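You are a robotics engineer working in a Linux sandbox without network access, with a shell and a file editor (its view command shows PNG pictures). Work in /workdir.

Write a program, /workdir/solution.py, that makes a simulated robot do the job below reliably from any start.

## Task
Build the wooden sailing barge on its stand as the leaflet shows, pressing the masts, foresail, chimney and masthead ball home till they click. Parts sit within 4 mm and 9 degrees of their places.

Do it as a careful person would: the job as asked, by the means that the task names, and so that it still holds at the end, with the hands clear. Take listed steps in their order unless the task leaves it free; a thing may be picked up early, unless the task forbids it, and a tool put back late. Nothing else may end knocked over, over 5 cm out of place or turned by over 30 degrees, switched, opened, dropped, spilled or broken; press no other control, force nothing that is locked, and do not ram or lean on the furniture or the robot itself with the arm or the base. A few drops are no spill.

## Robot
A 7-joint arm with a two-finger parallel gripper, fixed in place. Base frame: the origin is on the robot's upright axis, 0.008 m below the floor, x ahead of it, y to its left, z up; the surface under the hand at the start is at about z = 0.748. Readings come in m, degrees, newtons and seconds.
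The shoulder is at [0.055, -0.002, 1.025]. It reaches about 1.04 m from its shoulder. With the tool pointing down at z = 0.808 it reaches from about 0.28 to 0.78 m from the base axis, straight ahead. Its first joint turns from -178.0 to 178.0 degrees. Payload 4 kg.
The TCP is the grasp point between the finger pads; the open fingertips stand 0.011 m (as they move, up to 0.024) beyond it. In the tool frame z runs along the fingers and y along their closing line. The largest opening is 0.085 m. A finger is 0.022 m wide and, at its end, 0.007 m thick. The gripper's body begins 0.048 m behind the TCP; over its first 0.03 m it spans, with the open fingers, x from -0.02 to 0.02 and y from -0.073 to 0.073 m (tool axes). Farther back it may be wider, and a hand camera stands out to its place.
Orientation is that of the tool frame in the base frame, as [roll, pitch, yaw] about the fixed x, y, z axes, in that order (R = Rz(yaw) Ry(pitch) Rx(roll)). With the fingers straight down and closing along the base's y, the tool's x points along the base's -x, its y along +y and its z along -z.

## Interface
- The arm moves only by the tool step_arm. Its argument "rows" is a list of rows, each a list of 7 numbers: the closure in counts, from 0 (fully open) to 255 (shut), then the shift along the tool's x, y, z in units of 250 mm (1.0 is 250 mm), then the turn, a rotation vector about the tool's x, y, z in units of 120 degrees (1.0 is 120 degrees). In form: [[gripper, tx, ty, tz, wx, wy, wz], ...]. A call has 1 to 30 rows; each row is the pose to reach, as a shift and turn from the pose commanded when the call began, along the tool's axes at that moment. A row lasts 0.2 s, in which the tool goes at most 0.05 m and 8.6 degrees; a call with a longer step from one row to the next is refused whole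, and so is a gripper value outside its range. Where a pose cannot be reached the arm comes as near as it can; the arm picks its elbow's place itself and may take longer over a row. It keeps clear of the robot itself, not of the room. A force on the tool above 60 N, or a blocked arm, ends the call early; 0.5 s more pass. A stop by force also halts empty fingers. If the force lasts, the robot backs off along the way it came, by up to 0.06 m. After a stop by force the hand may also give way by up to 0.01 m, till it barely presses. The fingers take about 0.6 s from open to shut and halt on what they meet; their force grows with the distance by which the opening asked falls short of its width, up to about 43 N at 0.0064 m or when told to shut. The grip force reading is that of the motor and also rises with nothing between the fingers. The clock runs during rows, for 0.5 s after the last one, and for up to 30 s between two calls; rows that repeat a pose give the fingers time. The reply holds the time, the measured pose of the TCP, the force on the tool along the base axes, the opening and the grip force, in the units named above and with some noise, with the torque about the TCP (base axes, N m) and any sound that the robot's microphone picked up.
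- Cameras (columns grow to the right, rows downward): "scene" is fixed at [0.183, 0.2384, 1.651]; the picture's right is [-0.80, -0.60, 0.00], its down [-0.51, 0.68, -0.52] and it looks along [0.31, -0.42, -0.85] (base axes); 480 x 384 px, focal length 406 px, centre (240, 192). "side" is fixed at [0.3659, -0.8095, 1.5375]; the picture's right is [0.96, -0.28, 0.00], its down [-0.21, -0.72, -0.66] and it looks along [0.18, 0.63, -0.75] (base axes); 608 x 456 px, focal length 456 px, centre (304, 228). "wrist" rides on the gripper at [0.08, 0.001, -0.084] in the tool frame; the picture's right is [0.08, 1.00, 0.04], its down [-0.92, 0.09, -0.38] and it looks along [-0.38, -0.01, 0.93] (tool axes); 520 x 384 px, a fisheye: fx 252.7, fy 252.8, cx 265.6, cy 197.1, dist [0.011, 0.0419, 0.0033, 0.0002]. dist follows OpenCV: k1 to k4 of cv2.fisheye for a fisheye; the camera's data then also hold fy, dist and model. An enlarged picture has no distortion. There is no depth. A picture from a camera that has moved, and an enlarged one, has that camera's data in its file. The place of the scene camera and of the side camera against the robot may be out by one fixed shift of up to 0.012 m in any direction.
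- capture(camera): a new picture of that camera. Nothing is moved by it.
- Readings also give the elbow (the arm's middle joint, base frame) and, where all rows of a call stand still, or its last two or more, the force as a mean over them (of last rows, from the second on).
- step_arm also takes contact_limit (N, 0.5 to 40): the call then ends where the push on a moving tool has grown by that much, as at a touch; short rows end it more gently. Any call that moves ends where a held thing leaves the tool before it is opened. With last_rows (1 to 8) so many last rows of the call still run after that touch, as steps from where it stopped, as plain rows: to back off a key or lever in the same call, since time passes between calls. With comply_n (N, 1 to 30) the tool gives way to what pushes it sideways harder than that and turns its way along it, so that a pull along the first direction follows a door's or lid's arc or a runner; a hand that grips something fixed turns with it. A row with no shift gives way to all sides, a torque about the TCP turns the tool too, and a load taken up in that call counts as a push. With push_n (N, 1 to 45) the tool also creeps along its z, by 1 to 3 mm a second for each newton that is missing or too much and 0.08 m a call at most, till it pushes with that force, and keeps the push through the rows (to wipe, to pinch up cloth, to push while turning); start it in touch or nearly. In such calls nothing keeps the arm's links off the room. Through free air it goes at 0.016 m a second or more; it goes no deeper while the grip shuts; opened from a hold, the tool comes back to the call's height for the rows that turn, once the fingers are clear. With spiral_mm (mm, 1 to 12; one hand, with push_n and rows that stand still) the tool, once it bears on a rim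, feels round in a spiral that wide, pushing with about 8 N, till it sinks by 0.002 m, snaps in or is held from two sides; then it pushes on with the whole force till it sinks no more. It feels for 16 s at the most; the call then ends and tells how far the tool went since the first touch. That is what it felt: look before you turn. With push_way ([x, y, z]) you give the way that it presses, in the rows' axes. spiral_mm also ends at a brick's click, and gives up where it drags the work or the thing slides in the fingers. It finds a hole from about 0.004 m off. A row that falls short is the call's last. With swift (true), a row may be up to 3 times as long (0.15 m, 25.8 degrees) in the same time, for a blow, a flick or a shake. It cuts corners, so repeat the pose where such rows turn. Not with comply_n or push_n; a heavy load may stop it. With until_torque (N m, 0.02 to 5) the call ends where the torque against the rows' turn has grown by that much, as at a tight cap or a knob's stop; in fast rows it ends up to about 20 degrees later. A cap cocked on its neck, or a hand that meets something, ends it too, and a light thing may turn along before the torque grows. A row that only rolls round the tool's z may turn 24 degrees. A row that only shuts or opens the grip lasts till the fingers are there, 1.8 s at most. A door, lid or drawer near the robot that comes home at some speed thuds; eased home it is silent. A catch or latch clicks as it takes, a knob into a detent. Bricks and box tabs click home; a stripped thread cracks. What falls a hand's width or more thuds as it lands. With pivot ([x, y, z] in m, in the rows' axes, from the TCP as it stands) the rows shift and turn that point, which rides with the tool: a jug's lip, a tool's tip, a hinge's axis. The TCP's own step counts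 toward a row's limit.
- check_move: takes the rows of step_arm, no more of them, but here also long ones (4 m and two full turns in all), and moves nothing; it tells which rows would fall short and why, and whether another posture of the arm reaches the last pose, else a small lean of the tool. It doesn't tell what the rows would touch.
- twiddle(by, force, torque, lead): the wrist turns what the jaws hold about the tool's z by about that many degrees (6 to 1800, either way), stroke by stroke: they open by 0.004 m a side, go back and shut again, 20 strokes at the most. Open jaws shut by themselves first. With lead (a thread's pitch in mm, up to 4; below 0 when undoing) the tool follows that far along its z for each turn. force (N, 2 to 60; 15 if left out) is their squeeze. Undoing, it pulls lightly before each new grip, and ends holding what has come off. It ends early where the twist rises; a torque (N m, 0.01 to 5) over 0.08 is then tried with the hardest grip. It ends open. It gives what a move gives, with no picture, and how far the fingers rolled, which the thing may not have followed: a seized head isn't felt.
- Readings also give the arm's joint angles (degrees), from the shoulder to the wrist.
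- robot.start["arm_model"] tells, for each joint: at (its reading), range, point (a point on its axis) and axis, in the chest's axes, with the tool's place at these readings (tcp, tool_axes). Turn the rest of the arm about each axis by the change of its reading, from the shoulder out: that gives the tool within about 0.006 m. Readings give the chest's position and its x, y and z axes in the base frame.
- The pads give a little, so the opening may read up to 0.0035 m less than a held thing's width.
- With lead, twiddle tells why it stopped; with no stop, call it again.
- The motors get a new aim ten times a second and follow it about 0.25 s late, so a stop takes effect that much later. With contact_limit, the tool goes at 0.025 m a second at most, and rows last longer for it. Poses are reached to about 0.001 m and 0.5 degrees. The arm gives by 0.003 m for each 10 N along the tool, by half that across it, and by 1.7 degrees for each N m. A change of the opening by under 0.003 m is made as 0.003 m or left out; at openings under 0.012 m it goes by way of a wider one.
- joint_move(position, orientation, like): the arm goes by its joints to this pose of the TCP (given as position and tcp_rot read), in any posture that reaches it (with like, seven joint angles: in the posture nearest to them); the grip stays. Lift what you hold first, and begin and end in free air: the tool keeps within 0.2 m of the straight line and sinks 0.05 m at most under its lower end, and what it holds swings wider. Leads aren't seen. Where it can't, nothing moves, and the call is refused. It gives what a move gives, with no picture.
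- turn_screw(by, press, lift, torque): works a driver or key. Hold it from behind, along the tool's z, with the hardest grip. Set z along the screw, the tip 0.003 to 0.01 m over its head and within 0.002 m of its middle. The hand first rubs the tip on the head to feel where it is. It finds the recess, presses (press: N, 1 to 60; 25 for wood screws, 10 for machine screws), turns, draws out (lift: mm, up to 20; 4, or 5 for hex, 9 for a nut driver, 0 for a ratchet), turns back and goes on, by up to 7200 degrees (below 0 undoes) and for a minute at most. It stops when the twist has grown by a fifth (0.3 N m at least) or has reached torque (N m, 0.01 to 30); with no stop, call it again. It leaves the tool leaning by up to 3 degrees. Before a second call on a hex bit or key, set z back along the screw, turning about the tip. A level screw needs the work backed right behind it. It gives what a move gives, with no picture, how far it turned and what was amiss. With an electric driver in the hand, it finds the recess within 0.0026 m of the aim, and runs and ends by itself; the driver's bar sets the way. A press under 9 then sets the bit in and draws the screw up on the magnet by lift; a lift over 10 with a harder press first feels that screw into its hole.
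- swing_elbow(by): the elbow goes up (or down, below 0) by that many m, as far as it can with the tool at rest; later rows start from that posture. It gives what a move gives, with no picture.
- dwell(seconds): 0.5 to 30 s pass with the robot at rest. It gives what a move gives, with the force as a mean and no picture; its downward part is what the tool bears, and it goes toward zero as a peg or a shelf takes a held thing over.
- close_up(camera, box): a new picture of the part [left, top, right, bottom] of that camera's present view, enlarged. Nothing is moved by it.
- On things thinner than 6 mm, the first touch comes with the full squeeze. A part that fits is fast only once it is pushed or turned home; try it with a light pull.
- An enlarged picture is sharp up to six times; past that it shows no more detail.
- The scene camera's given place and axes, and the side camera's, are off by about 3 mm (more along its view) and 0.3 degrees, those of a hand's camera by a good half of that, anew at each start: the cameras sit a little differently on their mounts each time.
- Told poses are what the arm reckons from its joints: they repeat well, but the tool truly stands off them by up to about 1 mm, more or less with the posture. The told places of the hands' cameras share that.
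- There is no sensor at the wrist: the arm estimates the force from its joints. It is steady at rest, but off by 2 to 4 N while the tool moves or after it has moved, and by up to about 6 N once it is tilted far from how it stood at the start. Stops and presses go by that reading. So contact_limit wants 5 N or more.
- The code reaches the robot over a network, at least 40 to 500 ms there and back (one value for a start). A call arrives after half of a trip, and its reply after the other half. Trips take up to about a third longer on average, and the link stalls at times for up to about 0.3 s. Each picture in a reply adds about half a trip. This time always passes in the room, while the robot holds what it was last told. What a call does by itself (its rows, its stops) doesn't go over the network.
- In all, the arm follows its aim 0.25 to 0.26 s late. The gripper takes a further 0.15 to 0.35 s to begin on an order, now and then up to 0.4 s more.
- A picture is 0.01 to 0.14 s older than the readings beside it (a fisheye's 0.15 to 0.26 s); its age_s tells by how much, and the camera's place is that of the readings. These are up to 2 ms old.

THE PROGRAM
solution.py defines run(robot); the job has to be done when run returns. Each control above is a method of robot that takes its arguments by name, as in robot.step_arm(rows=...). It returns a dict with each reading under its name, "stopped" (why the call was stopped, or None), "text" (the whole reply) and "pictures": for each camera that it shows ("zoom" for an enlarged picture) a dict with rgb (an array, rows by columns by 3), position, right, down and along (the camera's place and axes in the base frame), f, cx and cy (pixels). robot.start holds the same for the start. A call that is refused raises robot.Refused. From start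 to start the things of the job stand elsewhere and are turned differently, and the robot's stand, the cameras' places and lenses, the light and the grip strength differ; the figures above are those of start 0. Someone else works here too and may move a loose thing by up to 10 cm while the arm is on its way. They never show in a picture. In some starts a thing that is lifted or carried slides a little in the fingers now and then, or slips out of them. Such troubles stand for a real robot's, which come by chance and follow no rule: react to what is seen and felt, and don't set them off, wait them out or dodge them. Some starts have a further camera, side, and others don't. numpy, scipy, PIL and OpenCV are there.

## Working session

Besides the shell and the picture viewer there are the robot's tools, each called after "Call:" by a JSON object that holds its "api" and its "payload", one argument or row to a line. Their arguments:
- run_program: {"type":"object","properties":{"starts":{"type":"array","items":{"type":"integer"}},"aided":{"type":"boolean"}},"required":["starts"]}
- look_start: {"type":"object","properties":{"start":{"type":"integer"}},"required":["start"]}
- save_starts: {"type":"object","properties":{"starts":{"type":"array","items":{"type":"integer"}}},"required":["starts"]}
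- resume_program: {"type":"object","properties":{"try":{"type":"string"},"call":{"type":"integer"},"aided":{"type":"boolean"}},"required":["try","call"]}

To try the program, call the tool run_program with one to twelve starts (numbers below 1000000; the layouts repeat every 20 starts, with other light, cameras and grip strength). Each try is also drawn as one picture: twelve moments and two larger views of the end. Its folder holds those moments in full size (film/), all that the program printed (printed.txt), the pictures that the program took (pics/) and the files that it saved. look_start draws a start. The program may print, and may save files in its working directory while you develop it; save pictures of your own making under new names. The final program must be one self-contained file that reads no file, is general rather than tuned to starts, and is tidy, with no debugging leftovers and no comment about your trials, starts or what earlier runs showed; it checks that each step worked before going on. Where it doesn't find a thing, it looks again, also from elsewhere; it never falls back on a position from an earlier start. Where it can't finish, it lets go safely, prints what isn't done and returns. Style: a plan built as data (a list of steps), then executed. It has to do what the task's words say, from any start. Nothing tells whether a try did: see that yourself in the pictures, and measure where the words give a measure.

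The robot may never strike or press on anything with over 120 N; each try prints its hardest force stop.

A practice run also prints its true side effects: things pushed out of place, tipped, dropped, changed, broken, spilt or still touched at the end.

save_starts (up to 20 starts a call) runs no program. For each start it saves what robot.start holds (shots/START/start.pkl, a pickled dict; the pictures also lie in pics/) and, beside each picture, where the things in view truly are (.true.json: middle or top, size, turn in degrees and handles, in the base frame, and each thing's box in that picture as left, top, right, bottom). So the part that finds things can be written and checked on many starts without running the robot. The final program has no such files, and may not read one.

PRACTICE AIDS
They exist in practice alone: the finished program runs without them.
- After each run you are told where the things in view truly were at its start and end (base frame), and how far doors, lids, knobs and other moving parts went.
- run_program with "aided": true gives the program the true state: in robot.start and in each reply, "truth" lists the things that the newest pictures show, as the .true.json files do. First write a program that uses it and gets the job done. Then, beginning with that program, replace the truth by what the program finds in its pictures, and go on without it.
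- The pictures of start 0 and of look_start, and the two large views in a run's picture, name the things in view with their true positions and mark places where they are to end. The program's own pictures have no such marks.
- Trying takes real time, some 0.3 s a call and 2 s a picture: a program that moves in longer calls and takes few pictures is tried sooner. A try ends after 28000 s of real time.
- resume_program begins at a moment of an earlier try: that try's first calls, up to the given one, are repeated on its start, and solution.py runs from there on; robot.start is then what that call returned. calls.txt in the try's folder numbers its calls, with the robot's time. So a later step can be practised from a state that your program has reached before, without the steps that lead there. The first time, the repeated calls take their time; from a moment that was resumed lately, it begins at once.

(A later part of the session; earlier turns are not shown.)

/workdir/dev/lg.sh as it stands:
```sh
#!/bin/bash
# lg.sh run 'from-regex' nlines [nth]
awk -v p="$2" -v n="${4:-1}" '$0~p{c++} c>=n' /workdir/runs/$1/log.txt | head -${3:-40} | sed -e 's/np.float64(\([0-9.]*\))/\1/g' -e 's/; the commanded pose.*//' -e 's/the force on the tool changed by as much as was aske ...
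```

```bash
cd /workdir && cat src/g_grasp.py src/i_survey.py src/f_spot.py
```

```text
# ---------------------------------------------------------------- choosing grasps

STANDOFF, LIFT, HOVER, PUSH_GAP = 45.0, 32.0, 6.0, 2.5
REGRASP_COST = 2.5
ASIDES, DEPTHS = np.arange(-15, 15.1, 1.0), np.arange(-3, 10.1, 1.3)

Grasps = namedtuple("Grasps", "tools widths costs")
Move = namedtuple("Move", "cost grasp width start opening goal release")


def pad_places(face, cloud, width):
    """For offsets of the fingertips across and along the tool: the share of a face that they cover, if they fit."""
    shares = np.einsum("an,dn->ad", np.clip((11 - abs(face[:, 0] - ASIDES[:, None])) / 3, 0, 1),
                       np.clip((DEPTHS[:, None] - face[:, 2]) / 3, 0, 1)) / len(face)
    for (_, half), (y0, y1), (_, end) in finger_boxes(width + 5):
        x, _, z = cloud[(cloud[:, 1] > y0 - 1.5) & (cloud[:, 1] < y1 + 1.5)].T
        beside = abs(x - ASIDES[:, None]) < half + 1.2
        behind = z - DEPTHS[:, None] < end - fingertip(width) + 1.2
        shares[beside @ behind.T] = 0
    return shares


@functools.lru_cache(maxsize=None)
def grasps_of(name, scale):
    """Tool poses in a part's frame; one costs more the less of its grip's faces the pads cover."""
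    cloud, found = Shape(KIT[name].pieces, scale).cloud, []
    for axis, box, cost in KIT[name].grips:
        across = np.abs(axis).argmax()
        frame, box = turn_onto(np.eye(3)[across], axis), np.reshape(box, (3, 2)) * scale
        centre, width = frame @ box.mean(1), np.ptp(box[across])
        face = np.array(list(itertools.product(*np.linspace(*box.T, 15, axis=1)))) @ frame.T - centre
        face, area = face[abs(face @ axis) < 0.01], np.ptp(box, axis=1).prod() / width
        for swing in [90] if KIT[name].turns == ROUND and across == 2 else np.arange(0, 360, 7.5):
            ahead = turn(axis, swing) @ frame[:, across - 1]
            rotation = np.c_[np.cross(axis, ahead), axis, ahead]
            covered = area * pad_places(face @ rotation, (cloud - centre) @ rotation, width)
            costs = (3.5 * ramp(covered / min(area, 140), 1, 0.18) + 0.4 * (1 - covered / min(area, 240)).clip(0)
                     + ASIDES[:, None] ** 2 / 200 + cost)
            choices = {(costs[:, d].argmin(), d) for d in range(len(DEPTHS))}
            choices |= {((costs[:, d] + 9 * (side * ASIDES < 7)).argmin(), d) for side in (-1, 1) for d in range(1, len(DEPTHS), 3)}
            for (a, d), flip in itertools.product(choices, (0, 180) if KIT[name].turns == 1 else (0,)):
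                tool = pose(centre + rotation @ (ASIDES[a], 0, DEPTHS[d] - fingertip(width)), rotation @ turn(Z, flip))
                found += [(tool, width, costs[a, d])] if np.isfinite(costs[a, d]) else []
    return Grasps(*map(np.array, zip(*found)))


def pushes_of(shape, frame=np.eye(4)):
    """Tool poses in a part's frame with the shut fingertips just over its top, where another frame's z leaves it."""
    corners, skin = apply(inverse(frame), shape.corners), apply(inverse(frame), shape.skin)
    post = np.concatenate([corners[np.hypot(*corners[:, :2].T) < 9], skin[np.hypot(*skin[:, :2].T) < 4]])
    found = []
    for yaw, lean, ahead in itertools.product(range(0, 360, 15), range(-30, 31, 10), range(0, 12, 2)):
        rotation = turn(Z, yaw) @ turn(Y, lean) @ DOWNWARD
        height = (((post - ahead * X) @ rotation[:, 2]).min() - PUSH_GAP) / rotation[2, 2]
        tool = pose((ahead, 0, height) - fingertip(0) * rotation[:, 2], rotation)
        overhang = (abs(apply(inverse(tool), post[:, 2].max() * Z)[:2]) - (11, 7)).max()
        if overhang < -0.9 and gap(tool, finger_boxes(0), skin) > PUSH_GAP - 0.1:
            found.append((frame @ tool, 0.0, ramp(overhang, -5, 0) + (ahead + abs(lean)) / 20))
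    return Grasps(*map(np.array, zip(*found)))


class Reach:
    """What each grasp costs with a part at each of some poses; the room for the hand is checked on demand.

    Without grasps, that of the held part is meant; it gets the slack that was kept in reserve when it was chosen.
    """

    def __init__(self, hand, part, poses, grasps=None, extra=0.0):
        self.hand, self.part, self.poses = hand, part, poses
        self.grasps = grasps or Grasps(inverse(hand.hold)[None], np.array([hand.width]), np.zeros(1))
        self.slack = 0.0 if grasps else SLACK
        points = hand.bench.obstacles(part)
        away = np.linalg.norm(points - apply(poses[0], part.shape.middle), axis=1)
        self.close = points[away < part.shape.radius + 90]
        self.points = np.concatenate([self.close, thinned(points[away < part.shape.radius + 420], 9.0)])
        self.tools = poses[:, None] @ self.grasps.tools
        slant = angle(self.tools[..., :3, 2], -Z)
        self.costs = np.where(slant > 100, np.inf, (slant / 55) ** 2) + np.reshape(extra, (-1, 1))
        for width in np.unique(self.grasps.widths):
            columns, corners = self.grasps.widths == width, box_corners(hand.boxes(width)).reshape(-1, 3)
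            corners = corners[ConvexHull(corners).vertices]
            lowest = (self.tools[:, columns, 2, :3] @ corners.T).min(-1) + self.tools[:, columns, 2, 3]
            self.costs[:, columns] += np.where(lowest < hand.bench.table - self.slack, np.inf, 0)
        tools = self.tools[np.isfinite(self.costs)]
        passing = [tools, tools @ pose((0, 0, -STANDOFF)), pose((0, 0, KIT[part.name].lead + 3 * HOVER)) @ tools]
        self.costs[np.isfinite(self.costs)] += hand.strain(np.array(passing), self.slack).mean(0)
        self.openings = {}

    def settle(self, column):
        """Checks the cheapest pose for a grasp; tells whether it had been checked before."""
        row = self.costs[:, column].argmin()
        if (row, column) in self.openings:
            return True
        hand, bench, own = self.hand, self.hand.bench, self.part.shape.cloud
        tool, grasp, width = self.tools[row, column], self.grasps.tools[column], self.grasps.widths[column]
        sweep, spare = np.array([(0, 0), (0, 0), (-STANDOFF, 0)]), self.slack / 4
        shut = bench.room(tool, hand.body + sweep, self.points) - 3
        if shut < -11:
            self.costs[row, abs(self.grasps.tools[:, :3, :3] - grasp[:3, :3]).max((1, 2)) < 0.01] = np.inf
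            return False
        shut = min(shut, bench.room(tool, finger_boxes(width), self.close), gap(grasp, hand.body + sweep, own))
        options = [(np.inf, 0.0)]
        for play in (6.0, 3.0) if shut + spare >= 1 else ():
            boxes = finger_boxes(width + 2 * play) + sweep
            room = min(shut, bench.room(tool, boxes, self.close))
            if gap(grasp, boxes, own) + spare > 1:
                options.append((2 * ramp(room + spare, 3.5, 1.0) + (6 - play) / 10, width + 2 * play))
                if room >= min(shut, 3.5):
                    break
        cost, self.openings[row, column] = min(options)
        self.costs[row, column] += cost
        return False

    def choice(self, column):
        row = self.costs[:, column].argmin()
        return self.poses[row], self.openings[row, column]


def cheapest(ends, limit=np.inf):
    """The cheapest move with one grasp that suits both of its ends, or None if none is under the limit."""
    grasps = ends[0].grasps
    total = grasps.costs + sum(end.costs.min(0) for end in ends)
    while total.min() < limit:
        k = total.argmin()
        if all(end.settle(k) for end in ends[::-1]):
            return Move(total[k], grasps.tools[k], grasps.widths[k], *ends[0].choice(k), *ends[-1].choice(k))
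        total[k] = grasps.costs[k] + sum(end.costs[:, k].min() for end in ends)
    return None


def lying_poses(hand, part, rests):
    """Poses of a part, in each of some rotations and yaws, on a free spot that the arm reaches easily."""
    bench = hand.bench
    spots = bench.at(list(itertools.product(range(-280, 281, 14), range(-330, -110, 14), [WATER])))
    free = np.minimum(cKDTree(bench.obstacles(part)[:, :2]).query(spots[:, :2])[0], part.shape.radius + 45)
    merit = (free - abs(np.linalg.norm((spots - hand.shoulder)[:, :2], axis=1) - 490) / 8
             - np.linalg.norm(spots - part.middle(), axis=1) / 25 + 8 * (bench.off_board(spots) < 0))
    poses = [pose(spots[merit.argmax()], turn(Z, yaw) @ rest) @ pose(-part.shape.middle)
             for rest in rests for yaw in np.arange(0, yaw_span(part.name, rest), 45)]
    return np.array([shifted(T, -bench.height(apply(T, part.shape.corners)).min() * Z) for T in poses])


def stopovers(hand, part):
    if part.name in HOLDERS:
        return hand.bench.holders[part.name][None]
    return lying_poses(hand, part, rest_turns(part.name))


def tipping_reach(hand, part, grasps):
    """Slanting poses in which to let go of a part, so that it tips onto another face than it lies on now."""
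    up = part.pose[2, :3]
    poses, costs = [], []
    for rest, slant in itertools.product(rest_turns(part.name), (0, 14, 28)):
        if angle(rest[2], up) > 2 * slant + 20:
            poses.append(lying_poses(hand, part, [rest @ turn(np.cross(up, rest[2]), slant)]))
            costs += [angle(rest[2], Z) / 15 + slant / 10] * len(poses[-1])
    return Reach(hand, part, np.concatenate(poses), grasps, costs) if poses else None


def plan_move(hand, part, seat, near=None, wait=False):
    """The next move towards a seat, and whether it ends there rather than at a stopover for a new grasp.

    Grasps like the tool pose near are preferred. A part that has to wait goes to a stopover in any case.
    """
    grasps = grasps_of(part.name, hand.bench.scale)
    first, start = (None, []) if hand.held else (grasps, [Reach(hand, part, alike(part.name, part.pose), grasps)])
    if near is not None:
        start[0].costs += np.minimum(sum(angle(start[0].tools[..., :3, k], near[:3, k]) for k in (0, 2)) / 80, 0.6)
    direct = None if wait else cheapest(start + [Reach(hand, part, alike(part.name, seat), first)])
    if direct and direct.cost < REGRASP_COST + 2:
        return direct, True
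    stops = stopovers(hand, part)
    takes = [Reach(hand, part, alike(part.name, T), grasps) for T in stops]
    onward, to_go = Reach(hand, part, alike(part.name, seat), grasps), np.full(len(stops), np.inf)
    stops = np.concatenate([again.poses for again in takes])
    for _ in range(3):
        for k, again in enumerate(takes):
            move = cheapest([again, onward], min(onward.costs.min() + 10, to_go[k]))
            to_go[k] = min(to_go[k], move.cost + REGRASP_COST if move else np.inf)
        extra = np.repeat(to_go, KIT[part.name].turns)
        move = cheapest(start + [Reach(hand, part, stops, first, extra)], direct.cost if direct else np.inf)
        if move or direct:
            return move or direct, not move
        onward = Reach(hand, part, stops, grasps, extra)
    tipping = tipping_reach(hand, part, first)
    move = tipping and cheapest(start + [tipping])
    if move is None:
        raise Cramped("there is no room to grasp it")
    return move, False


# ---------------------------------------------------------------- finding the hull

# Place along the hull, line of sight in the hull's axes, and spin of the hand.
HULL_VIEWS = [(90, (0.6, 0.3, -1), 90), (-90, (-0.3, 0.3, -1), 90), (0, (0, 0.8, -1), 0), (30, (0, 0, -1), 0),
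              (-90, (-0.6, 0.3, -1), -90), (90, (0.3, 0.3, -1), -90)]


def find_hull(hand):
    """Finds the board in a fixed camera, then measures the hull closely with the hand's camera."""
    hand.jump(hand.from_polar(np.r_[hand.polar(hand.aim)[:3], 0, 0, 0])[0])
    level = hand.shoulder[2] - 275
    cameras = [name for name in ("scene", "side") if name in hand.robot.start["pictures"]]
    for bearing, camera in itertools.product((None, 70, -70), cameras):
        if bearing is not None:
            hand.jump(hand.from_polar([bearing, 350, level + 330, 0, 0, 0])[0])
        score, T = find_board(View(hand.robot.capture(camera=camera)["pictures"][camera], np.eye(4)), level)
        if score < 0.25:
            continue
        hand.bench = Bench(shifted(T, 20 * Z), 1.0)
        views = [hand.look(T[:3, 3], 190, 380, spin=0)]
        support, T = place_level(hand.bench.hull.shape, T, views[0], range(-30, 31, 10))
        if support > 0.45:
            break
    else:
        raise Trouble("the hull is not to be seen")
    hand.bench, scale = Bench(T, 1.0), 1.0
    hand.bench.expect_masts()
    for x, sight, spin in HULL_VIEWS:
        views.append(hand.look(apply(T, (x, 0, 0)), 85, 230, T[:3, :3] @ sight, spin))
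        if len(views) in (2, len(HULL_VIEWS) + 1):
            T, scale, hand.mount = measure_hull(views, T, scale, hand.mount)
    hand.bench = Bench(T, scale)
    hand.bench.expect_masts()


def find_boat_again(hand):
    """The board lies loose on the table and the hull on its stand: finds both where they have slid."""
    bench = hand.bench
    hull, board, blockers = bench.hull, bench.board, bench.blockers(bench.hull, bench.board)
    whole = hand.look(hull.pose[:3, 3], 370, 380, spin=0)
    support, T = place_level(board.shape, board.pose, whole, blockers=bench.blockers(board))
    LOG('refind board', support, (inverse(board.pose) @ T)[:3, 3], apart(T, board.pose)[1])  # DEV
    if support > LIKELY:
        board.pose = T
    _, T = place_level(hull.shape, hull.pose, hand.zoom(hull.pose[:3, 3], 220), blockers=blockers)
    views = [hand.look(apply(T, (x, 0, 0)), 80, 260, T[:3, :3] @ (0, 0.4, -1), 0) for x in (-110, 110)]
    blockers = [(shape, T @ inverse(hull.pose) @ at) for shape, at in blockers]
    T = fit_pose(hull.shape, T, views, trust((9, 9, 0.03), (0.03, 0.03, 3)), most=1500, blockers=blockers)
    LOG('refind hull', edge_support(hull.shape, T, views, blockers), (inverse(hull.pose) @ T)[:3, 3], apart(T, hull.pose)[1])  # DEV
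    if edge_support(hull.shape, T, views, blockers) < LIKELY:
        raise Trouble("the hull is not where it was")
    motion = T @ inverse(hull.pose)
    for thing in bench.boat():
        thing.pose = motion @ thing.pose


# ---------------------------------------------------------------- telling the parts in pictures

# Ranges of hue, saturation and brightness.
COLOURS = {
    "red": ((-25, 12), (0.5, 1), (0.1, 1)),
    "rust": ((-20, 20), (0.35, 1), (0.1, 1)),
    "wood": ((14, 48), (0.33, 1), (0.12, 1)),
    "ochre": ((22, 55), (0.45, 1), (0.12, 1)),
    "green": ((80, 165), (0.17, 1), (0.08, 1)),
    "blue": ((212, 255), (0.35, 1), (0.08, 1)),
    "white": ((-60, 300), (0, 0.25), (0.35, 1)),
    "black": ((-60, 300), (0, 0.4), (0, 0.36)),
}
SURE, LIKELY = 0.65, 0.42

Blob = namedtuple("Blob", "mask middle radius")


def likeness(rgb, colour):
    """How well pixels pass for one of the kit's colours, from 0 to 1."""
    if colour == "striped":
        return np.maximum(likeness(rgb, "red"), likeness(rgb, "white"))
    hsv = cv2.cvtColor(np.float32(rgb).reshape(1, -1, 3) / 255, cv2.COLOR_RGB2HSV).reshape(np.shape(rgb))
    hsv[..., 0] = (hsv[..., 0] + 60) % 360 - 60
    low, high = np.transpose(COLOURS[colour])
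    return np.clip(1 + np.minimum(hsv - low, high - hsv) / (10, 0.12, 0.1), 0, 1).prod(-1)


def colour_support(shape, T, views, blockers=()):
    """The share of a shape's visible skin that has the right colour in the pictures."""
    found = [np.zeros(1)]
    for view in views:
        eye = apply(inverse(T), view.eye)
        index = np.flatnonzero((unit(eye - shape.skin) * shape.normals).sum(1) > 0.4)
        index = index[::len(index) // 150 + 1]
        index = index[~shape.hides(shape.skin[index], eye) & in_sight(apply(T, shape.skin[index]), view, blockers)]
        rgb = view.pick(view.smooth, view.project(apply(T, shape.skin[index])))
        found += [likeness(rgb[shape.colours[index] == colour], colour) for colour in set(shape.colours[index])]
    return float(np.concatenate(found).mean())


def agreement(shape, T, views, blockers=()):
    return edge_support(shape, T, views, blockers) * min(1.0, 0.3 + colour_support(shape, T, views, blockers))


def alike(name, T):
    """All the poses in which a part looks the same as in this one; for a round part, the first has its y level."""
    if KIT[name].turns == ROUND and abs(T[2, 2]) < 0.9:
        T = T @ pose(rotation=turn(Z, np.degrees(np.arctan2(T[2, 1], T[2, 0]))))
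    return np.array([T @ pose(rotation=turn(Z, 360 * k / KIT[name].turns)) for k in range(KIT[name].turns)])


@functools.lru_cache(maxsize=None)
def rest_turns(name):
    """The rotations in which a part can lie on a level top, the steadiest first."""
    shape = Shape(KIT[name].pieces)
    if not shape.walls:
        return [np.eye(3)]
    grid = shape.middle + np.stack(np.meshgrid(*[np.linspace(-0.5, 0.5, 30)] * 3), -1).reshape(-1, 3) * np.ptp(shape.corners, 0)
    corners = shape.corners - grid[shape.contains(grid)].mean(0)
    stands, rests = [], []
    for face in np.unique(ConvexHull(corners).equations.round(4), axis=0):
        rotation = turn_onto(-face[:3], Z)
        lying = corners @ rotation.T
        foot = cv2.convexHull(np.float32(lying[lying[:, 2] < lying[:, 2].min() + 0.2, :2]))
        stands.append((cv2.pointPolygonTest(foot, (0, 0), True), rotation))
    for margin, rotation in sorted(stands, key=lambda stand: -stand[0]):
        ups = alike(name, pose(rotation=rotation))[:, 2, :3]
        if margin > -0.4 and all(angle(ups, rest[2]).min() > 20 for rest in rests):
            rests.append(rotation)
    return rests[:3] if KIT[name].turns == ROUND else rests


def yaw_span(name, rest):
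    """Over how many degrees a lying part has to be turned before it looks the same again."""
    return 360 / KIT[name].turns if abs(rest[2, 2]) > 0.99 else 360


def find_blobs(bench, view, known, within=None):
    """Masks round the clear edges that belong neither to the board nor to a known thing."""
    zoom = view.zoom_at(view.on_level(view.size / 2, bench.water))
    ground = view.on_level(np.indices(view.size).T, bench.water)
    hue = cv2.cvtColor(view.smooth, cv2.COLOR_RGB2HSV)[..., 0]
    afloat = bench.off_board(ground) < -RIM
    sample = hue[afloat & is_water(view.smooth)]
    water = afloat & (abs(hue - (np.median(sample) if len(sample) else 0)) < 17)
    disc = cv2.getStructuringElement(cv2.MORPH_ELLIPSE, (2 * int(1.5 * zoom) + 1,) * 2)
    explained = cv2.erode(np.uint8(water), disc) | view.covered | np.uint8(bench.local(ground)[..., 1] > 135)
    for inset, z in ((0, TABLE), (0, WATER), (RIM, WATER)):
        rim = oblong(*np.add(BOARD, (inset, -inset, inset, -inset)))
        rim = np.linspace(rim, np.roll(rim, -1, 0), 30, axis=1).reshape(-1, 2)
        cv2.polylines(explained, [np.int32(view.project(bench.at(at_height(rim, z))))], True, 1, int(4.5 * zoom))
    for thing in known:
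        view.paint(explained, [apply(thing.pose, solid) for solid in thing.shape.solids[thing is bench.board:]], 2.5 * zoom)
    edges = (cv2.Canny(np.uint8(view.smooth), 25, 55, L2gradient=True) > 0) & (explained == 0)
    if within is not None:
        edges &= within
    count, labels = cv2.connectedComponents(cv2.dilate(np.uint8(edges), disc, iterations=2))
    pixels, owners = np.argwhere(edges)[:, ::-1], labels[edges]
    blobs = []
    for label in np.flatnonzero(np.bincount(owners, minlength=count) > 25 * zoom):
        outline = cv2.convexHull(np.int32(pixels[owners == label]))
        middle, radius = cv2.minEnclosingCircle(outline)
        if min(cv2.minAreaRect(outline)[1]) > 5.5 * zoom:
            mask = cv2.dilate(cv2.fillConvexPoly(np.zeros_like(explained), outline, 1), disc) > 0
            blobs.append(Blob(mask, view.on_level(middle, bench.water + 8), radius / zoom))
    return blobs


def guesses(bench, chart, blob, name):
    """Rough poses in which a part may lie with its middle in a blob, the likeliest first."""
    view, shape = chart.view, bench.shapes[name]
    zoom = view.zoom_at(blob.middle)
    stride = max(2, int(1.7 * zoom))
    mask = blob.mask[::stride, ::stride]
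    tones, counts = np.unique(shape.colours, return_counts=True)
    tinted = mask * likeness(view.smooth[::stride, ::stride], tones[counts.argmax()].replace("striped", "red"))
    if blob.radius < 0.5 * shape.radius or tinted.sum() * (stride / zoom) ** 2 < 4 * shape.radius:
        return []
    width = int(min(shape.radius, 20) * 1.4 * zoom / stride)
    count, groups = cv2.connectedComponents(np.uint8(mask & (cv2.blur(tinted, (width, width)) > 0.1)))
    found = []
    for group, rest in itertools.product(range(1, count), rest_turns(name)):
        pixels = np.argwhere(groups == group)[:, ::-1] * stride
        spot = view.on_level(pixels.mean(0), bench.water)
        places = view.on_level(pixels, spot[2] - bench.height(spot) - ((shape.corners - shape.middle) @ rest[2]).min())
        middle = places.mean(0)
        turns = [turn(Z, yaw) @ rest for yaw in np.arange(0, yaw_span(name, rest), np.clip(330 / shape.radius, 5, 15))]
        trials = [chart.best_shift(shape, pose(middle - R @ shape.middle, R), places - middle) for R in turns]
        trials.sort(key=lambda trial: -trial[0])
        found += trials[:1] + [trial for trial in trials if apart(trial[1], trials[0][1])[1] > 40][:1]
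    found = [(score * min(1.0, 0.4 + colour_support(shape, T, [view])), T) for score, T in found]
    return [T for score, T in sorted(found, key=lambda trial: -trial[0]) if score > 0.35][:5]


def showing(views, shape, T):
    """The pictures that show most of a shape."""
    return [view for view in views if view.shows(view.project(apply(T, shape.cloud))).mean() > 0.65]


def fit_lying(bench, name, T, views, blockers):
    """Fits a loose part so that it rests on the board or the table, level unless leaning fits better."""
    shape = bench.shapes[name]
    views = showing(views, shape, T)[:3]
    if not views:
        return Thing(name, shape, T)

    def settled(T, tilt):
        for reaches in ((3.0, 2.0), (1.5, 0.8)):
            sight = apply(T, shape.middle) - views[0].eye
            T = shifted(T, -sight / sight[2] * bench.height(apply(T, shape.cloud)).min())
            T = fit_pose(shape, T, views, trust((10, 10, 0.1 + tilt / 15), (tilt, tilt, 15)), reaches, blockers=blockers)
        afloat = abs(bench.height(apply(T, shape.cloud)).min())
        return Thing(name, shape, T, agreement(shape, T, views, blockers) - 0.02 * afloat)

    ups = np.concatenate([alike(name, pose(rotation=rest))[:, 2, :3] for rest in rest_turns(name)]) @ T[:3, :3].T
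    level = settled(turned_about(T, apply(T, shape.middle), turn_onto(ups[ups[:, 2].argmax()], Z)), 0.2)
    leaning = settled(fit_pose(shape, T, views, trust(8, 12), (4.0, 3.0), blockers=blockers), 10)
    on_edge = abs(bench.off_board(leaning.cloud())).min() < 2
    leaning.score -= 0.02 if on_edge else 0.06
    return max(level, leaning, key=lambda part: part.score)


def overlap(a, b):
    """The larger share of either thing that lies in the other's place, seen from above."""
    if np.linalg.norm(a.middle() - b.middle()) > a.shape.radius + b.shape.radius:
        return 0.0
    clouds = [a.cloud()[:, :2], b.cloud()[:, :2]]
    return max((cKDTree(one).query(other)[0] < 2).mean() for one, other in (clouds, clouds[::-1]))


def explain(bench, chart, blob, names, known, views, depth=3):
    """Every likely reading of a blob as a part, and of what is left of it beside the best reading."""
    blockers = [(thing.shape, thing.pose) for thing in known]
    parts = [fit_lying(bench, name, T, views, blockers) for name in names for T in guesses(bench, chart, blob, name)]
    parts = sorted((part for part in parts if part.score > LIKELY), key=lambda part: -part.score)
    if parts and depth and blob.radius > 15:
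        known = known + parts[:1]
        for rest in find_blobs(bench, chart.view, known, blob.mask):
            parts += explain(bench, chart, rest, names, known, views, depth - 1)
    return parts


def choose_readings(parts, names):
    """The best readings that do not contradict each other, each name at most as often as it is listed."""
    found, wanted = [], list(names)
    for part in sorted(parts, key=lambda part: -part.score):
        if part.name in wanted and all(overlap(part, other) < 0.5 for other in found):
            wanted.remove(part.name)
            found.append(part)
    return found
```

```bash
cd /workdir && dev/lg.sh 013_start0 'STEP foresail' 70
```

```text
STEP foresail
 #494 swing_elbow 0 {'by': 0.3} t 1121.60 [672.1 -38.5 860. ] F [0.3,0.3,-1.8] op 85.2 j [28,77,12,51,55,94,-128] out of reach,approached as far as the arm can: row 1
 #495 sa 16 t 1125.80 [652.5 -372.6 925.5] F [1.1,0.1,0.6] op 85.2 j [-17,46,4,73,42,47,-129] mF[1.23,-0.37,0.29]
 #496 close_up
 #497 close_up
recognise foresail 1 score 0.73 moved [0.08 1.43 -1.03] axis 1.6 up [0.03 -0.01 1. ] other 0.00 vs truth 
 #498 sa 17 t 1131.90 [661.5 -387. 925.2] F [0.1,0.2,-1.1] op 85.2 j [-30,53,-22,57,50,66,-8]
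 #499 sa 17 t 1136.20 [669.9 -400.3 896.2] F [1.5,0.4,0.5] op 85.2 j [-35,63,-37,42,57,78,98] mF[1.59,0.37,-0.19]
 #500 close_up
recognise foresail 2 score 0.76 moved [-0.11 -0.14 0.13] axis 0.4 up [0.02 -0. 1. ] other 0.00 vs truth 
take foresail cost 2.27 width 3.62 opening 15.62 polar [-34. 739. 856. -19. -14. 125.] put [-23. 669. 907. -21. -9. 114.] axis [0. 1. 0.] tip [-64. 0. 77.]
 #501 sa 3 t 1139.60 [670. -400.2 896.4] F [1.5,0.4,0.4] op 15.6 j [-35,63,-37,42,57,78,98] mF[1.56,0.42,0.43]
 #502 sa 3 t 1141.10 [668.7 -406.5 882.7] F [1.7,-0.1,0.4] op 15.6 j [-36,64,-37,43,57,76,98] mF[1.91,0.07,0.53]
 #503 sa 12 cl6 t 1144.40 [669.5 -418.8 855.6] F [1.4,0.2,-0.6] op 15.6 j [-36,66,-36,42,57,74,98] mF[1.39,0.06,-0.61]
 #504 sa 3 t 1146.30 [669.5 -418.8 855.8] F [1.3,0.1,-0.6] op 3.6 j [-36,66,-36,42,57,74,98] mF[1.37,0.08,-0.59]
 #505 sa 5 t 1148.20 [669.3 -418.2 887.7] F [0.8,-0.4,-0.1] op 3.6 j [-36,64,-36,40,56,77,100] mF[0.69,-0.36,0.2]
 #506 close_up
hold foresail 0.86 0.86 slid [-0.09 0.02 -0.07] turned [-0. 0.5 -0.03] vs truth 
 #507 swing_elbow 0 {'by': 0.3} t 1150.70 [669.4 -418.9 887.8] F [1.2,-0.5,-0.2] op 3.6 j [-32,62,-20,39,41,74,104] out of reach,approached as far as the arm can: row 1
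 #508 sa 9 t 1153.40 [676.4 -260.7 940.8] F [1.3,-0.2,-1.1] op 3.6 j [-20,52,-20,52,39,77,90] mF[1.21,0.4,-1.44]
 #509 close_up
hold foresail 0.95 0.95 slid [-0.18 -0.02 -0.15] turned [0.04 0.28 0.02] vs truth 
host hull [0.97 0.94 0.94] [-0.76 -0.66 -0. ] boat [0.04 0.17 0. ]
line_up [0.31 0.82 11.42] 0.24
 #510 sa 3 cl8 t 1155.90 [675.3 -261.1 929.3] F [1.7,0.6,-0.6] op 3.6 j [-20,52,-19,54,40,76,90] mF[1.63,0.59,-0.59]
 #511 close_up
hold foresail 0.95 0.95 slid [0.21 -0.03 0.15] turned [0.09 -0.49 0.17] vs truth 
host hull [0.94 0.91 0.91] [-0.01 -0.07 -0. ] boat [0.11 0.17 0. ]
line_up [-0.82 0.01 0.46] 0.69
 #512 sa 11 cl6 t 1159.70 [675.7 -261.3 907.5] F [1.3,2.7,4.0] op 3.6 j [-21,53,-19,56,40,72,88] mF[1.26,2.69,3.93]
insert foresail off [0.11 0.78 0.73]
 #513 sa 3 t 1161.70 [675.5 -262.2 905.8] F [1.4,0.4,0.5] op 16.0 j [-21,53,-19,56,40,72,88] mF[1.5,1.18,1.36]
 #514 sa 5 t 1163.50 [675. -244.3 946.8] F [1.3,-0.1,-0.2] op 16.0 j [-19,50,-19,53,39,77,90] mF[1.28,-0.04,0.06]
 #515 sa 3 t 1166.00 [674.9 -244.3 946.5] F [1.4,-0.2,-0.2] op 85.2 j [-19,50,-19,53,39,77,90] mF[1.36,-0.11,-0.2]
 #516 close_up
host hull [0.93 0.91 0.91] [-0.1 0.11 -0. ] boat [-0. 0.06 0. ]
inspect foresail 1 0.89 [-0.02 0.12 1.02] [0.1 -2.82 -0.09]
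push 1.32 [-29. 703. 877. -7. -7. -45.] [8. 0. 48.] [1. 0.3 0.2]
 #517 sa 3 t 1169.90 [674.9 -244.4 946.5] F [1.2,-0.2,-0.2] op 3.6 j [-19,50,-19,53,39,77,90] mF[1.32,-0.15,-0.21]
 #518 sa 28 t 1176.40 [675.7 -339.1 893.2] F [0.6,0.5,-1.6] op 0.0 j [-26,58,1,41,7,75,-49] mF[2.98,-0.14,3.55] heard: thud stopped in row 28: the held thing left the tool
 #519 sa 6 t 1178.50 [675.4 -338.7 973.2] F [0.6,-0.7,0.5] op 0.0 j [-26,57,1,28,6,88,-47] mF[0.73,-0.74,0.75]
 #520 sa 15 t 1182.40 [410.4 -193.2 1049.3] F [1.4,-0.5,-0.6] op 0.0 j [-22,9,1,97,8,68,-53] mF[0.9,-0.22,-0.5]
 #521 joint_move 0 t 1184.10 [410.5 -192.7 1048.4] F [1.3,0.0,0.2] op 0.0 j [-27,13,2,91,-1,76,-44]
 #522 sa 13 t 1187.60 [675.4 -339.4 895.5] F [2.8,0.5,-0.5] op 0.0 j [-24,57,5,42,3,74,-48] mF[2.73,0.39,-0.93]
 #523 sa 9 cl6 t 1190.30 [676.2 -339.3 875.1] F [1.5,0.3,0.3] op 0.0 j [-24,58,5,44,3,71,-48] mF[1.5,0.42,0.22]
 #524 sa 5 {'push_n': 15} t 1192.20 [675.9 -339.3 846.1] F [0.8,0.4,-0.2] op 0.0 j [-24,60,5,46,3,67,-48] mF[1.37,0.55,0.05]
 #525 sa 8 {'push_n': 4} t 1194.70 [676.4 -339.3 827.8] F [0.7,-1.2,-0.2] op 0.0 j [-24,61,6,47,3,65,-49] mF[0.6,-0.57,-0.45]
 #526 sa 6 t 1196.90 [676. -339.5 852.7] F [0.7,0.2,-1.2] op 0.0 j [-24,59,6,46,3,68,-48] mF[0.76,0.27,-1.11]
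 #527 sa 3 t 1199.20 [675.8 -339.5 852.2] F [0.7,0.2,-1.2] op 84.8 j [-24,59,6,46,3,68,-48] mF[0.75,0.17,-1.25]
 #528 close_up
 #529 close_up
host hull [0.09 0.08 0.07] [-0.06 -0.32 -0. ] boat [0.31 -0. 0. ]
 #530 sa 18 t 1205.20 [613.7 -172. 1090.3] F [0.5,0.0,-0.3] op 84.8 j [-21,31,-7,58,4,82,-2] mF[0.82,-0.22,-0.1]
 #531 close_up
refind board 0.84 [0.19 -0.2 -0. ] 0.01
 #532 close_up
 #533 sa 10 t 1209.70 [637.4 -102.7 957.2] F [1.4,-0.6,-0.2] op 84.8 j [-16,29,-10,88,8,43,-6] mF[1.75,-0.47,-0.62]
 #534 close_up
 #535 close_up
 #536 sa 17 t 1215.20 [616.2 -356.2 935.5] F [1.5,0.1,-2.0] op 84.8 j [-71,49,-46,80,2,36,76] mF[1.58,0.01,-2.17]
 #537 close_up
 #538 close_up
refind hull 0.13 [38.97 43.49 0.06] 5.47
TROUBLE foresail the hull is not where it was
 #539 swing_elbow 0 {'by': 0.3} t 1219.30 [616.4 -356.3 935.9] F [1.1,0.2,-1.8] op 84.8 j [-57,42,-16,81,-34,41,102] out of reach,approached as far as the arm can: row 1
 #540 sa 6 t 1221.40 [591. -316.1 973.1] F [2.3,-0.8,-1.0] op 84.8 j [-59,35,-19,88,-34,42,106] mF[1.96,-0.82,-1.19]
 #541 close_up
recognise foresail 1 score 0.09 moved [29.17 -5.19 -71.13] axis 26.6 up [0.45 -0. 0.89] other 0.06 vs truth 
TROUBLE foresail it is no longer where it was
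 #542 sa 15 t 1226.20 [663.8 -469.2 1008. ] F [0.9,0.2,-1.5] op 84.8 j [-30,46,20,54,-19,53,19] mF[0.96,0.0,-1.48]
```

```bash
cd /workdir && for s in 9 6 10; do echo "=== $s"; dev/lg.sh 013_start$s 'STEP foresail' 42 | grep -v close_up | cut -c1-170; done
```

```text
=== 9
STEP foresail
 #379 sa 8 t 712.20 [624.5 -255.2 921.7] F [1.6,-1.5,-0.3] op 84.7 j [-21,31,5,97,-7,22,5] mF[1.45,-1.61,-0.64]
recognise foresail 1 score 0.90 moved [-0.27 1.89 -0.89] axis 0.9 up [0.02 0. 1. ] other 0.00 vs truth 
 #381 sa 21 t 717.90 [720. -246.5 894. ] F [-0.5,-1.1,-1.7] op 84.7 j [-13,59,-7,44,30,74,95] mF[-0.03,-1.31,-2.16]
recognise foresail 2 score 0.87 moved [0.1 -0.02 -0.29] axis 0.1 up [0.02 0. 1. ] other 0.00 vs truth 
take foresail cost 2.31 width 3.81 opening 15.81 polar [-22. 712. 853. -21. -10. 115.] put [-9. 671. 906. -22. -4. 101.] axis [0. 1. 0.] tip [-67. 0. 82.]
 #383 sa 3 t 720.40 [720. -246.5 894.4] F [-0.5,-1.2,-1.7] op 16.3 j [-13,58,-7,44,30,74,95] mF[-0.5,-1.18,-1.66]
 #384 sa 3 t 721.70 [720.9 -252.9 879.9] F [-0.4,-1.6,-0.6] op 16.3 j [-14,60,-7,45,30,73,95] mF[-0.22,-1.71,-0.87]
 #385 sa 12 cl6 t 724.80 [721.1 -265. 852.3] F [0.2,-2.9,-0.7] op 16.3 j [-15,62,-7,46,31,70,94] mF[0.08,-2.86,-0.65]
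 #386 sa 3 t 726.70 [721.1 -265.1 852.6] F [0.0,-3.2,-0.1] op 4.1 j [-15,62,-7,46,31,70,94] mF[0.05,-3.0,-0.44]
 #387 sa 5 t 728.30 [721.1 -264.1 884.4] F [0.7,-1.8,-1.4] op 4.1 j [-14,60,-7,43,30,73,96] mF[0.74,-1.68,-1.29]
hold foresail 0.94 0.94 slid [-0.2 -0.12 -0.16] turned [0.06 -0.4 -0.06] vs truth 
 #389 sa 10 t 731.40 [724.2 -99.4 941.4] F [0.5,-2.5,-1.7] op 4.1 j [-1,56,-7,41,28,85,86] mF[0.31,-1.83,-1.35]
hold foresail 0.96 0.96 slid [-0.31 -0.12 -0.25] turned [-0.14 0.87 0.09] vs truth 
host hull [0.85 0.83 0.83] [-0.1 -0.64 0. ] boat [-0.15 0.76 -0. ]
line_up [1.02 1.82 11.06] 0.64
 #391 sa 3 cl8 t 733.30 [723.9 -100.7 929.8] F [-0.1,-2.2,-0.8] op 4.1 j [-1,56,-7,42,29,83,86] mF[0.0,-2.28,-0.97]
hold foresail 0.96 0.96 slid [0.31 0. 0.24] turned [-0.05 -0.81 0.01] vs truth 
host hull [0.91 0.88 0.88] [0.15 0.2 0. ] boat [-0.34 0.91 -0. ]
line_up [0.36 -1.26 0.76] 0.66
 #393 sa 3 cl8 t 734.90 [724. -100.9 930.2] F [-0.1,-2.2,-0.4] op 4.1 j [-1,56,-7,42,28,83,86] mF[-0.06,-2.2,-0.42]
hold foresail 0.97 0.97 slid [0.24 0.01 0.18] turned [0.01 -0.51 -0.02] vs truth 
host hull [0.94 0.91 0.91] [-0.22 0.57 -0. ] boat [-0.89 0.73 -0. ]
line_up [0.58 -1.49 0.55] 0.66
 #395 sa 3 cl8 t 736.60 [723.7 -100.7 930.9] F [-0.2,-2.0,-1.4] op 4.1 j [-1,56,-8,42,28,83,86] mF[-0.17,-1.95,-1.26]
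hold foresail 0.95 0.95 slid [-0.1 0.01 -0.08] turned [-0.01 0.19 -0. ] vs truth 
host hull [0.93 0.91 0.91] [-0.13 0.06 -0. ] boat [-0.95 0.61 0. ]
line_up [0.61 0.69 0.07] 0.38
 #397 sa 11 cl6 t 739.90 [723.8 -100. 907.7] F [-0.5,0.1,3.8] op 4.1 j [-1,57,-7,45,28,80,84] mF[-0.59,0.04,3.7]
insert foresail off [0.48 0.32 1.49]
 #398 sa 3 t 741.50 [723.7 -100.2 904.7] F [-0.1,-2.3,-1.2] op 16.1 j [-1,57,-7,45,28,80,84] mF[-0.12,-1.67,0.1]
 #399 sa 6 t 743.40 [722.3 -83.8 946.8] F [1.2,-2.9,-1.1] op 16.1 j [0,55,-7,41,28,86,86] mF[1.09,-2.75,-1.03]
 #400 sa 3 t 745.50 [722.3 -83.8 946.5] F [1.2,-2.9,-1.2] op 85.2 j [0,55,-7,41,28,86,86] mF[1.2,-2.92,-1.17]
host hull [0.94 0.91 0.91] [0. -0.46 0. ] boat [-0.51 0.59 -0. ]
=== 6
STEP foresail
 #377 swing_elbow 0 {'by': 0.3} t 691.80 [665.1 3.4 857.5] F [0.5,-0.4,1.3] op 85.3 j [34,71,10,67,63,85,-138] out of reach,approached as far as the arm can: row 1
 #378 sa 16 t 695.60 [643.5 -328.8 916. ] F [2.1,-0.9,2.8] op 85.3 j [-14,43,3,81,47,44,-128] mF[1.58,-0.75,2.14]
recognise foresail 1 score 0.92 moved [-0.01 1.18 -0.8 ] axis 0.9 up [0.01 0. 1. ] other 0.00 vs truth 
 #380 sa 16 t 700.10 [654.9 -348.7 916.4] F [-0.3,-0.6,0.4] op 85.3 j [-32,52,-28,61,50,66,-7]
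 #381 sa 16 t 704.00 [663.5 -366. 894.8] F [-0.3,-0.2,1.5] op 85.3 j [-37,63,-43,41,53,82,97] mF[0.14,-0.71,1.29]
recognise foresail 2 score 0.86 moved [-0.02 0.02 0.05] axis 0.0 up [0.01 0. 1. ] other 0.00 vs truth 
take foresail cost 2.07 width 3.67 opening 15.67 polar [-32. 713. 851. -14. -8. 121.] put [-20. 655. 903. -14. -5. 109.] axis [0. 1. 0.] tip [-66. 0. 78.]
 #383 sa 3 t 706.40 [663.6 -366. 895.1] F [-0.3,-0.2,1.5] op 15.5 j [-37,63,-43,41,53,82,97] mF[-0.39,-0.22,1.43]
 #384 sa 3 t 707.80 [664.2 -370.7 880. ] F [1.4,-0.5,0.6] op 15.5 j [-37,64,-42,41,54,81,97] mF[0.9,-0.77,0.9]
 #385 sa 12 cl6 t 710.80 [664. -378.4 850.9] F [-0.4,-0.4,2.7] op 15.5 j [-38,66,-42,42,54,78,96] mF[-0.7,-0.28,2.69]
 #386 sa 3 t 712.80 [664. -378.4 851. ] F [-0.7,-0.4,2.9] op 4.0 j [-38,66,-41,42,54,78,96] mF[-0.6,-0.3,2.78]
 #387 sa 5 t 714.50 [663.9 -378.6 883.2] F [-0.8,0.0,0.3] op 4.0 j [-37,65,-42,40,53,81,99] mF[-0.76,-0.2,0.61]
hold foresail 0.87 0.87 slid [0.17 -0.06 0.14] turned [0.02 0.11 0.1 ] vs truth 
 #389 swing_elbow 0 {'by': 0.3} t 716.50 [664.1 -378.5 883.5] F [-0.9,-0.4,0.8] op 4.0 j [-30,61,-16,40,29,75,106] out of reach,approached as far as the arm can: row 1
 #390 sa 9 t 719.00 [675.9 -220.7 938.2] F [-2.2,-1.7,0.8] op 4.0 j [-19,51,-16,50,28,79,93] mF[-1.85,-0.95,0.88]
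hold foresail 0.94 0.94 slid [-0.17 -0.01 -0.15] turned [0.02 0.34 -0.02] vs truth 
host hull [0.94 0.91 0.91] [-0.43 0.95 -0. ] boat [0.17 -0.06 0. ]
line_up [-0.49 0.12 11.91] 0.66
 #392 sa 3 cl8 t 720.70 [675.7 -219.1 926.3] F [0.0,-1.2,1.7] op 4.0 j [-19,51,-15,52,28,77,92] mF[-0.12,-1.08,1.7]
hold foresail 0.92 0.92 slid [-0.16 -0.01 -0.14] turned [-0.01 0.3 0.03] vs truth 
host hull [0.94 0.91 0.91] [-0.12 0.33 -0. ] boat [-0.16 -0.19 0. ]
line_up [0.13 1.07 0.03] 0.74
 #394 sa 11 cl6 t 722.90 [676.3 -218.8 916.2] F [-0.7,1.3,0.4] op 4.0 j [-18,52,-15,53,28,76,91] stopped in row 7: touch
 #395 sa 8 cl9 t 725.20 [676.7 -217.9 902.4] F [-0.5,2.3,4.5] op 4.0 j [-18,53,-15,54,29,74,90] mF[-0.58,2.34,4.37]
insert foresail off [0.32 1.02 0.37]
 #396 sa 3 t 727.20 [676.6 -217.8 902.5] F [-0.1,-0.8,0.3] op 16.1 j [-18,52,-15,54,29,74,90] mF[-0.08,-0.73,0.41]
 #397 sa 6 t 729.00 [676.2 -207.4 942.5] F [0.5,-1.1,0.6] op 16.1 j [-17,50,-15,51,28,79,91] mF[-0.05,-0.82,0.87]
 #398 sa 3 t 731.20 [676.2 -207.4 942.8] F [0.5,-1.3,0.5] op 85.3 j [-17,50,-15,51,28,79,91] mF[0.5,-1.28,0.62]
host hull [0.91 0.88 0.88] [0.07 -0.41 0. ] boat [0.25 -0.1 0. ]
inspect foresail 1 0.78 [-0.03 0.07 1.3 ] [0.07 -1.58 0.02]
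push 1.13 [-26. 684. 870. 0. -0. 100.] [8. 0. 47.] [-1. 0.3 0. ]
 #400 sa 3 t 733.90 [676.2 -207.5 942.8] F [0.5,-1.4,0.5] op 4.0 j [-17,50,-15,51,28,79,91] mF[0.46,-1.32,0.62]
 #401 sa 9 t 736.40 [679.3 -299. 909.4] F [0.8,1.3,25.2] op 4.0 j [-30,62,-18,31,16,87,95] mF[0.69,1.07,24.79]
 #402 sa 6 t 738.20 [677.2 -300.4 968.3] F [-1.2,-1.0,1.5] op 4.0 j [-27,66,-17,10,16,104,98] mF[-1.02,-0.25,1.45]
 #403 sa 14 t 741.80 [420.2 -172.2 1041.4] F [-0.9,-0.8,0.6] op 4.0 j [-44,15,-23,92,6,75,93] mF[-1.33,-0.12,0.64]
=== 10
STEP foresail
 #475 swing_elbow 0 {'by': 0.3} t 894.70 [679.9 -7.4 849.8] F [-1.2,0.7,-1.4] op 84.8 j [32,74,12,60,59,85,-134] out of reach,approached as far as the arm can: row 1
 #476 sa 16 t 898.70 [631.9 -324.9 909.5] F [-0.8,1.5,-0.7] op 84.8 j [-11,42,6,84,46,41,-130] mF[-0.86,1.12,-0.81]
recognise foresail 1 score 0.90 moved [0.61 1.23 -0.96] axis 0.9 up [0.01 0.01 1. ] other 0.00 vs truth 
 #478 sa 16 t 903.60 [647.6 -344.1 908.7] F [-0.9,-0.9,-0.9] op 84.8 j [-32,51,-26,64,48,64,-10]
 #479 sa 16 t 907.50 [662.6 -360.8 889. ] F [-1.1,1.4,-1.0] op 84.8 j [-36,63,-41,42,52,82,94] mF[-0.94,1.22,-1.41]
recognise foresail 2 score 0.80 moved [-0.12 0.03 0.14] axis 0.2 up [0.02 0. 1. ] other 0.00 vs truth 
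take foresail cost 2.06 width 3.52 opening 15.52 polar [-32. 708. 845. -14. -8. 118.] put [-20. 660. 895. -14. -4. 106.] axis [0. 1. 0.] tip [-63. 0. 75.]
 #481 sa 3 t 910.20 [662.7 -360.8 889.4] F [-1.0,1.3,-0.9] op 15.5 j [-36,63,-41,42,52,82,94] mF[-0.97,1.29,-1.0]
 #482 sa 3 t 911.60 [661.7 -365.4 874.8] F [-1.2,1.6,-1.2] op 15.5 j [-37,64,-40,43,52,80,94] mF[-1.06,1.42,-1.45]
 #483 sa 13 cl6 t 914.90 [661.9 -372.8 845.3] F [-2.2,0.2,0.4] op 15.5 j [-38,66,-41,44,54,78,92] mF[-2.19,0.16,0.32]
 #484 sa 3 t 916.90 [661.7 -372.9 845.7] F [-2.8,-0.1,0.8] op 3.6 j [-38,66,-41,44,54,78,93] mF[-2.51,0.06,0.74]
 #485 sa 5 t 918.70 [661.6 -373. 878. ] F [-1.9,1.5,-2.2] op 3.6 j [-37,64,-41,41,53,81,95] mF[-1.97,1.73,-1.9]
hold foresail 0.77 0.83 slid [1.17 -0.24 -0.51] turned [0.18 -1.19 0.09] vs truth 
 #487 swing_elbow 0 {'by': 0.3} t 921.20 [662.1 -373.2 878.1] F [-0.6,1.1,-0.5] op 3.6 j [-30,60,-14,42,28,75,103] out of reach,approached as far as the arm can: row 1
 #488 sa 9 t 923.80 [680.9 -225.2 928.5] F [-0.9,1.4,0.2] op 3.6 j [-19,54,-14,46,26,80,92] mF[-1.27,1.66,0.37]
hold foresail 0.87 0.87 slid [-0.05 -0.02 -0.04] turned [-0.05 0.18 0.13] vs truth 
host hull [0.99 0.97 0.97] [0.41 2.15 -0. ] boat [0.03 0.31 -0. ]
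line_up [-1. -2.49 10.79] 0.28
 #490 sa 3 cl8 t 925.90 [681.9 -222.9 917. ] F [-0.2,2.9,0.3] op 3.6 j [-19,54,-14,48,26,79,91] mF[-0.28,2.77,0.11]
hold foresail 0.87 0.87 slid [0.03 0. 0.02] turned [-0.04 -0.18 0.07] vs truth 
host hull [0.96 0.94 0.94] [0.01 -0.27 -0. ] boat [0.31 0.34 -0. ]
line_up [0.4 -0.1 -0.46] 0.19
 #492 sa 11 cl6 t 929.40 [681.9 -222.2 896.7] F [-2.2,1.9,4.2] op 3.6 j [-18,55,-14,50,26,76,90] mF[-2.25,1.84,4.14]
insert foresail off [-0.01 0.98 1.82]
 #493 sa 3 t 931.50 [682. -222. 896.6] F [-0.8,0.4,-0.9] op 16.0 j [-18,55,-14,50,26,76,90] mF[-0.84,0.42,-0.77]
 #494 sa 6 t 933.50 [682.3 -212.3 937.3] F [-0.7,1.5,-1.2] op 16.0 j [-18,53,-14,46,25,82,91] mF[-0.82,1.48,-1.01]
 #495 sa 3 t 935.70 [682.3 -212.3 937. ] F [-0.9,1.5,-1.2] op 84.8 j [-18,53,-14,46,25,82,91] mF[-0.82,1.5,-1.16]
host hull [0.89 0.85 0.86] [0.01 -0.09 -0. ] boat [0.41 0.36 -0. ]
inspect foresail 1 0.53 [-0.02 0.03 -1.13] [-0.25 0.32 -0.06]
push 1.09 [-26. 685. 863. 0. -0. 97.] [8. 0. 45.] [-1. 0.3 0. ]
 #497 sa 3 t 938.90 [682.5 -212.2 938.1] F [-0.9,1.3,1.0] op 0.0 j [-18,53,-14,46,25,82,91] mF[-0.86,1.38,-0.69]
 #498 sa 9 t 941.00 [676.6 -298.7 881.5] F [-0.7,1.1,-0.6] op 0.0 j [-30,63,-17,32,15,86,92] stopped in row 8: the held thing left the tool
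 #499 sa 6 t 943.00 [676.5 -298.5 961.3] F [-2.0,0.5,-0.6] op 0.0 j [-28,64,-16,15,15,101,94] mF[-2.11,0.51,0.16]
 #500 sa 14 t 946.60 [419.9 -174.2 1039.6] F [-1.4,0.6,0.0] op 0.0 j [-43,15,-22,92,6,75,91] mF[-1.78,0.71,0.1]
 #501 joint_move 0 t 948.60 [420. -174.4 1040.4] F [-1.4,1.5,-0.9] op 0.0 j [-26,14,0,92,0,75,90]
```

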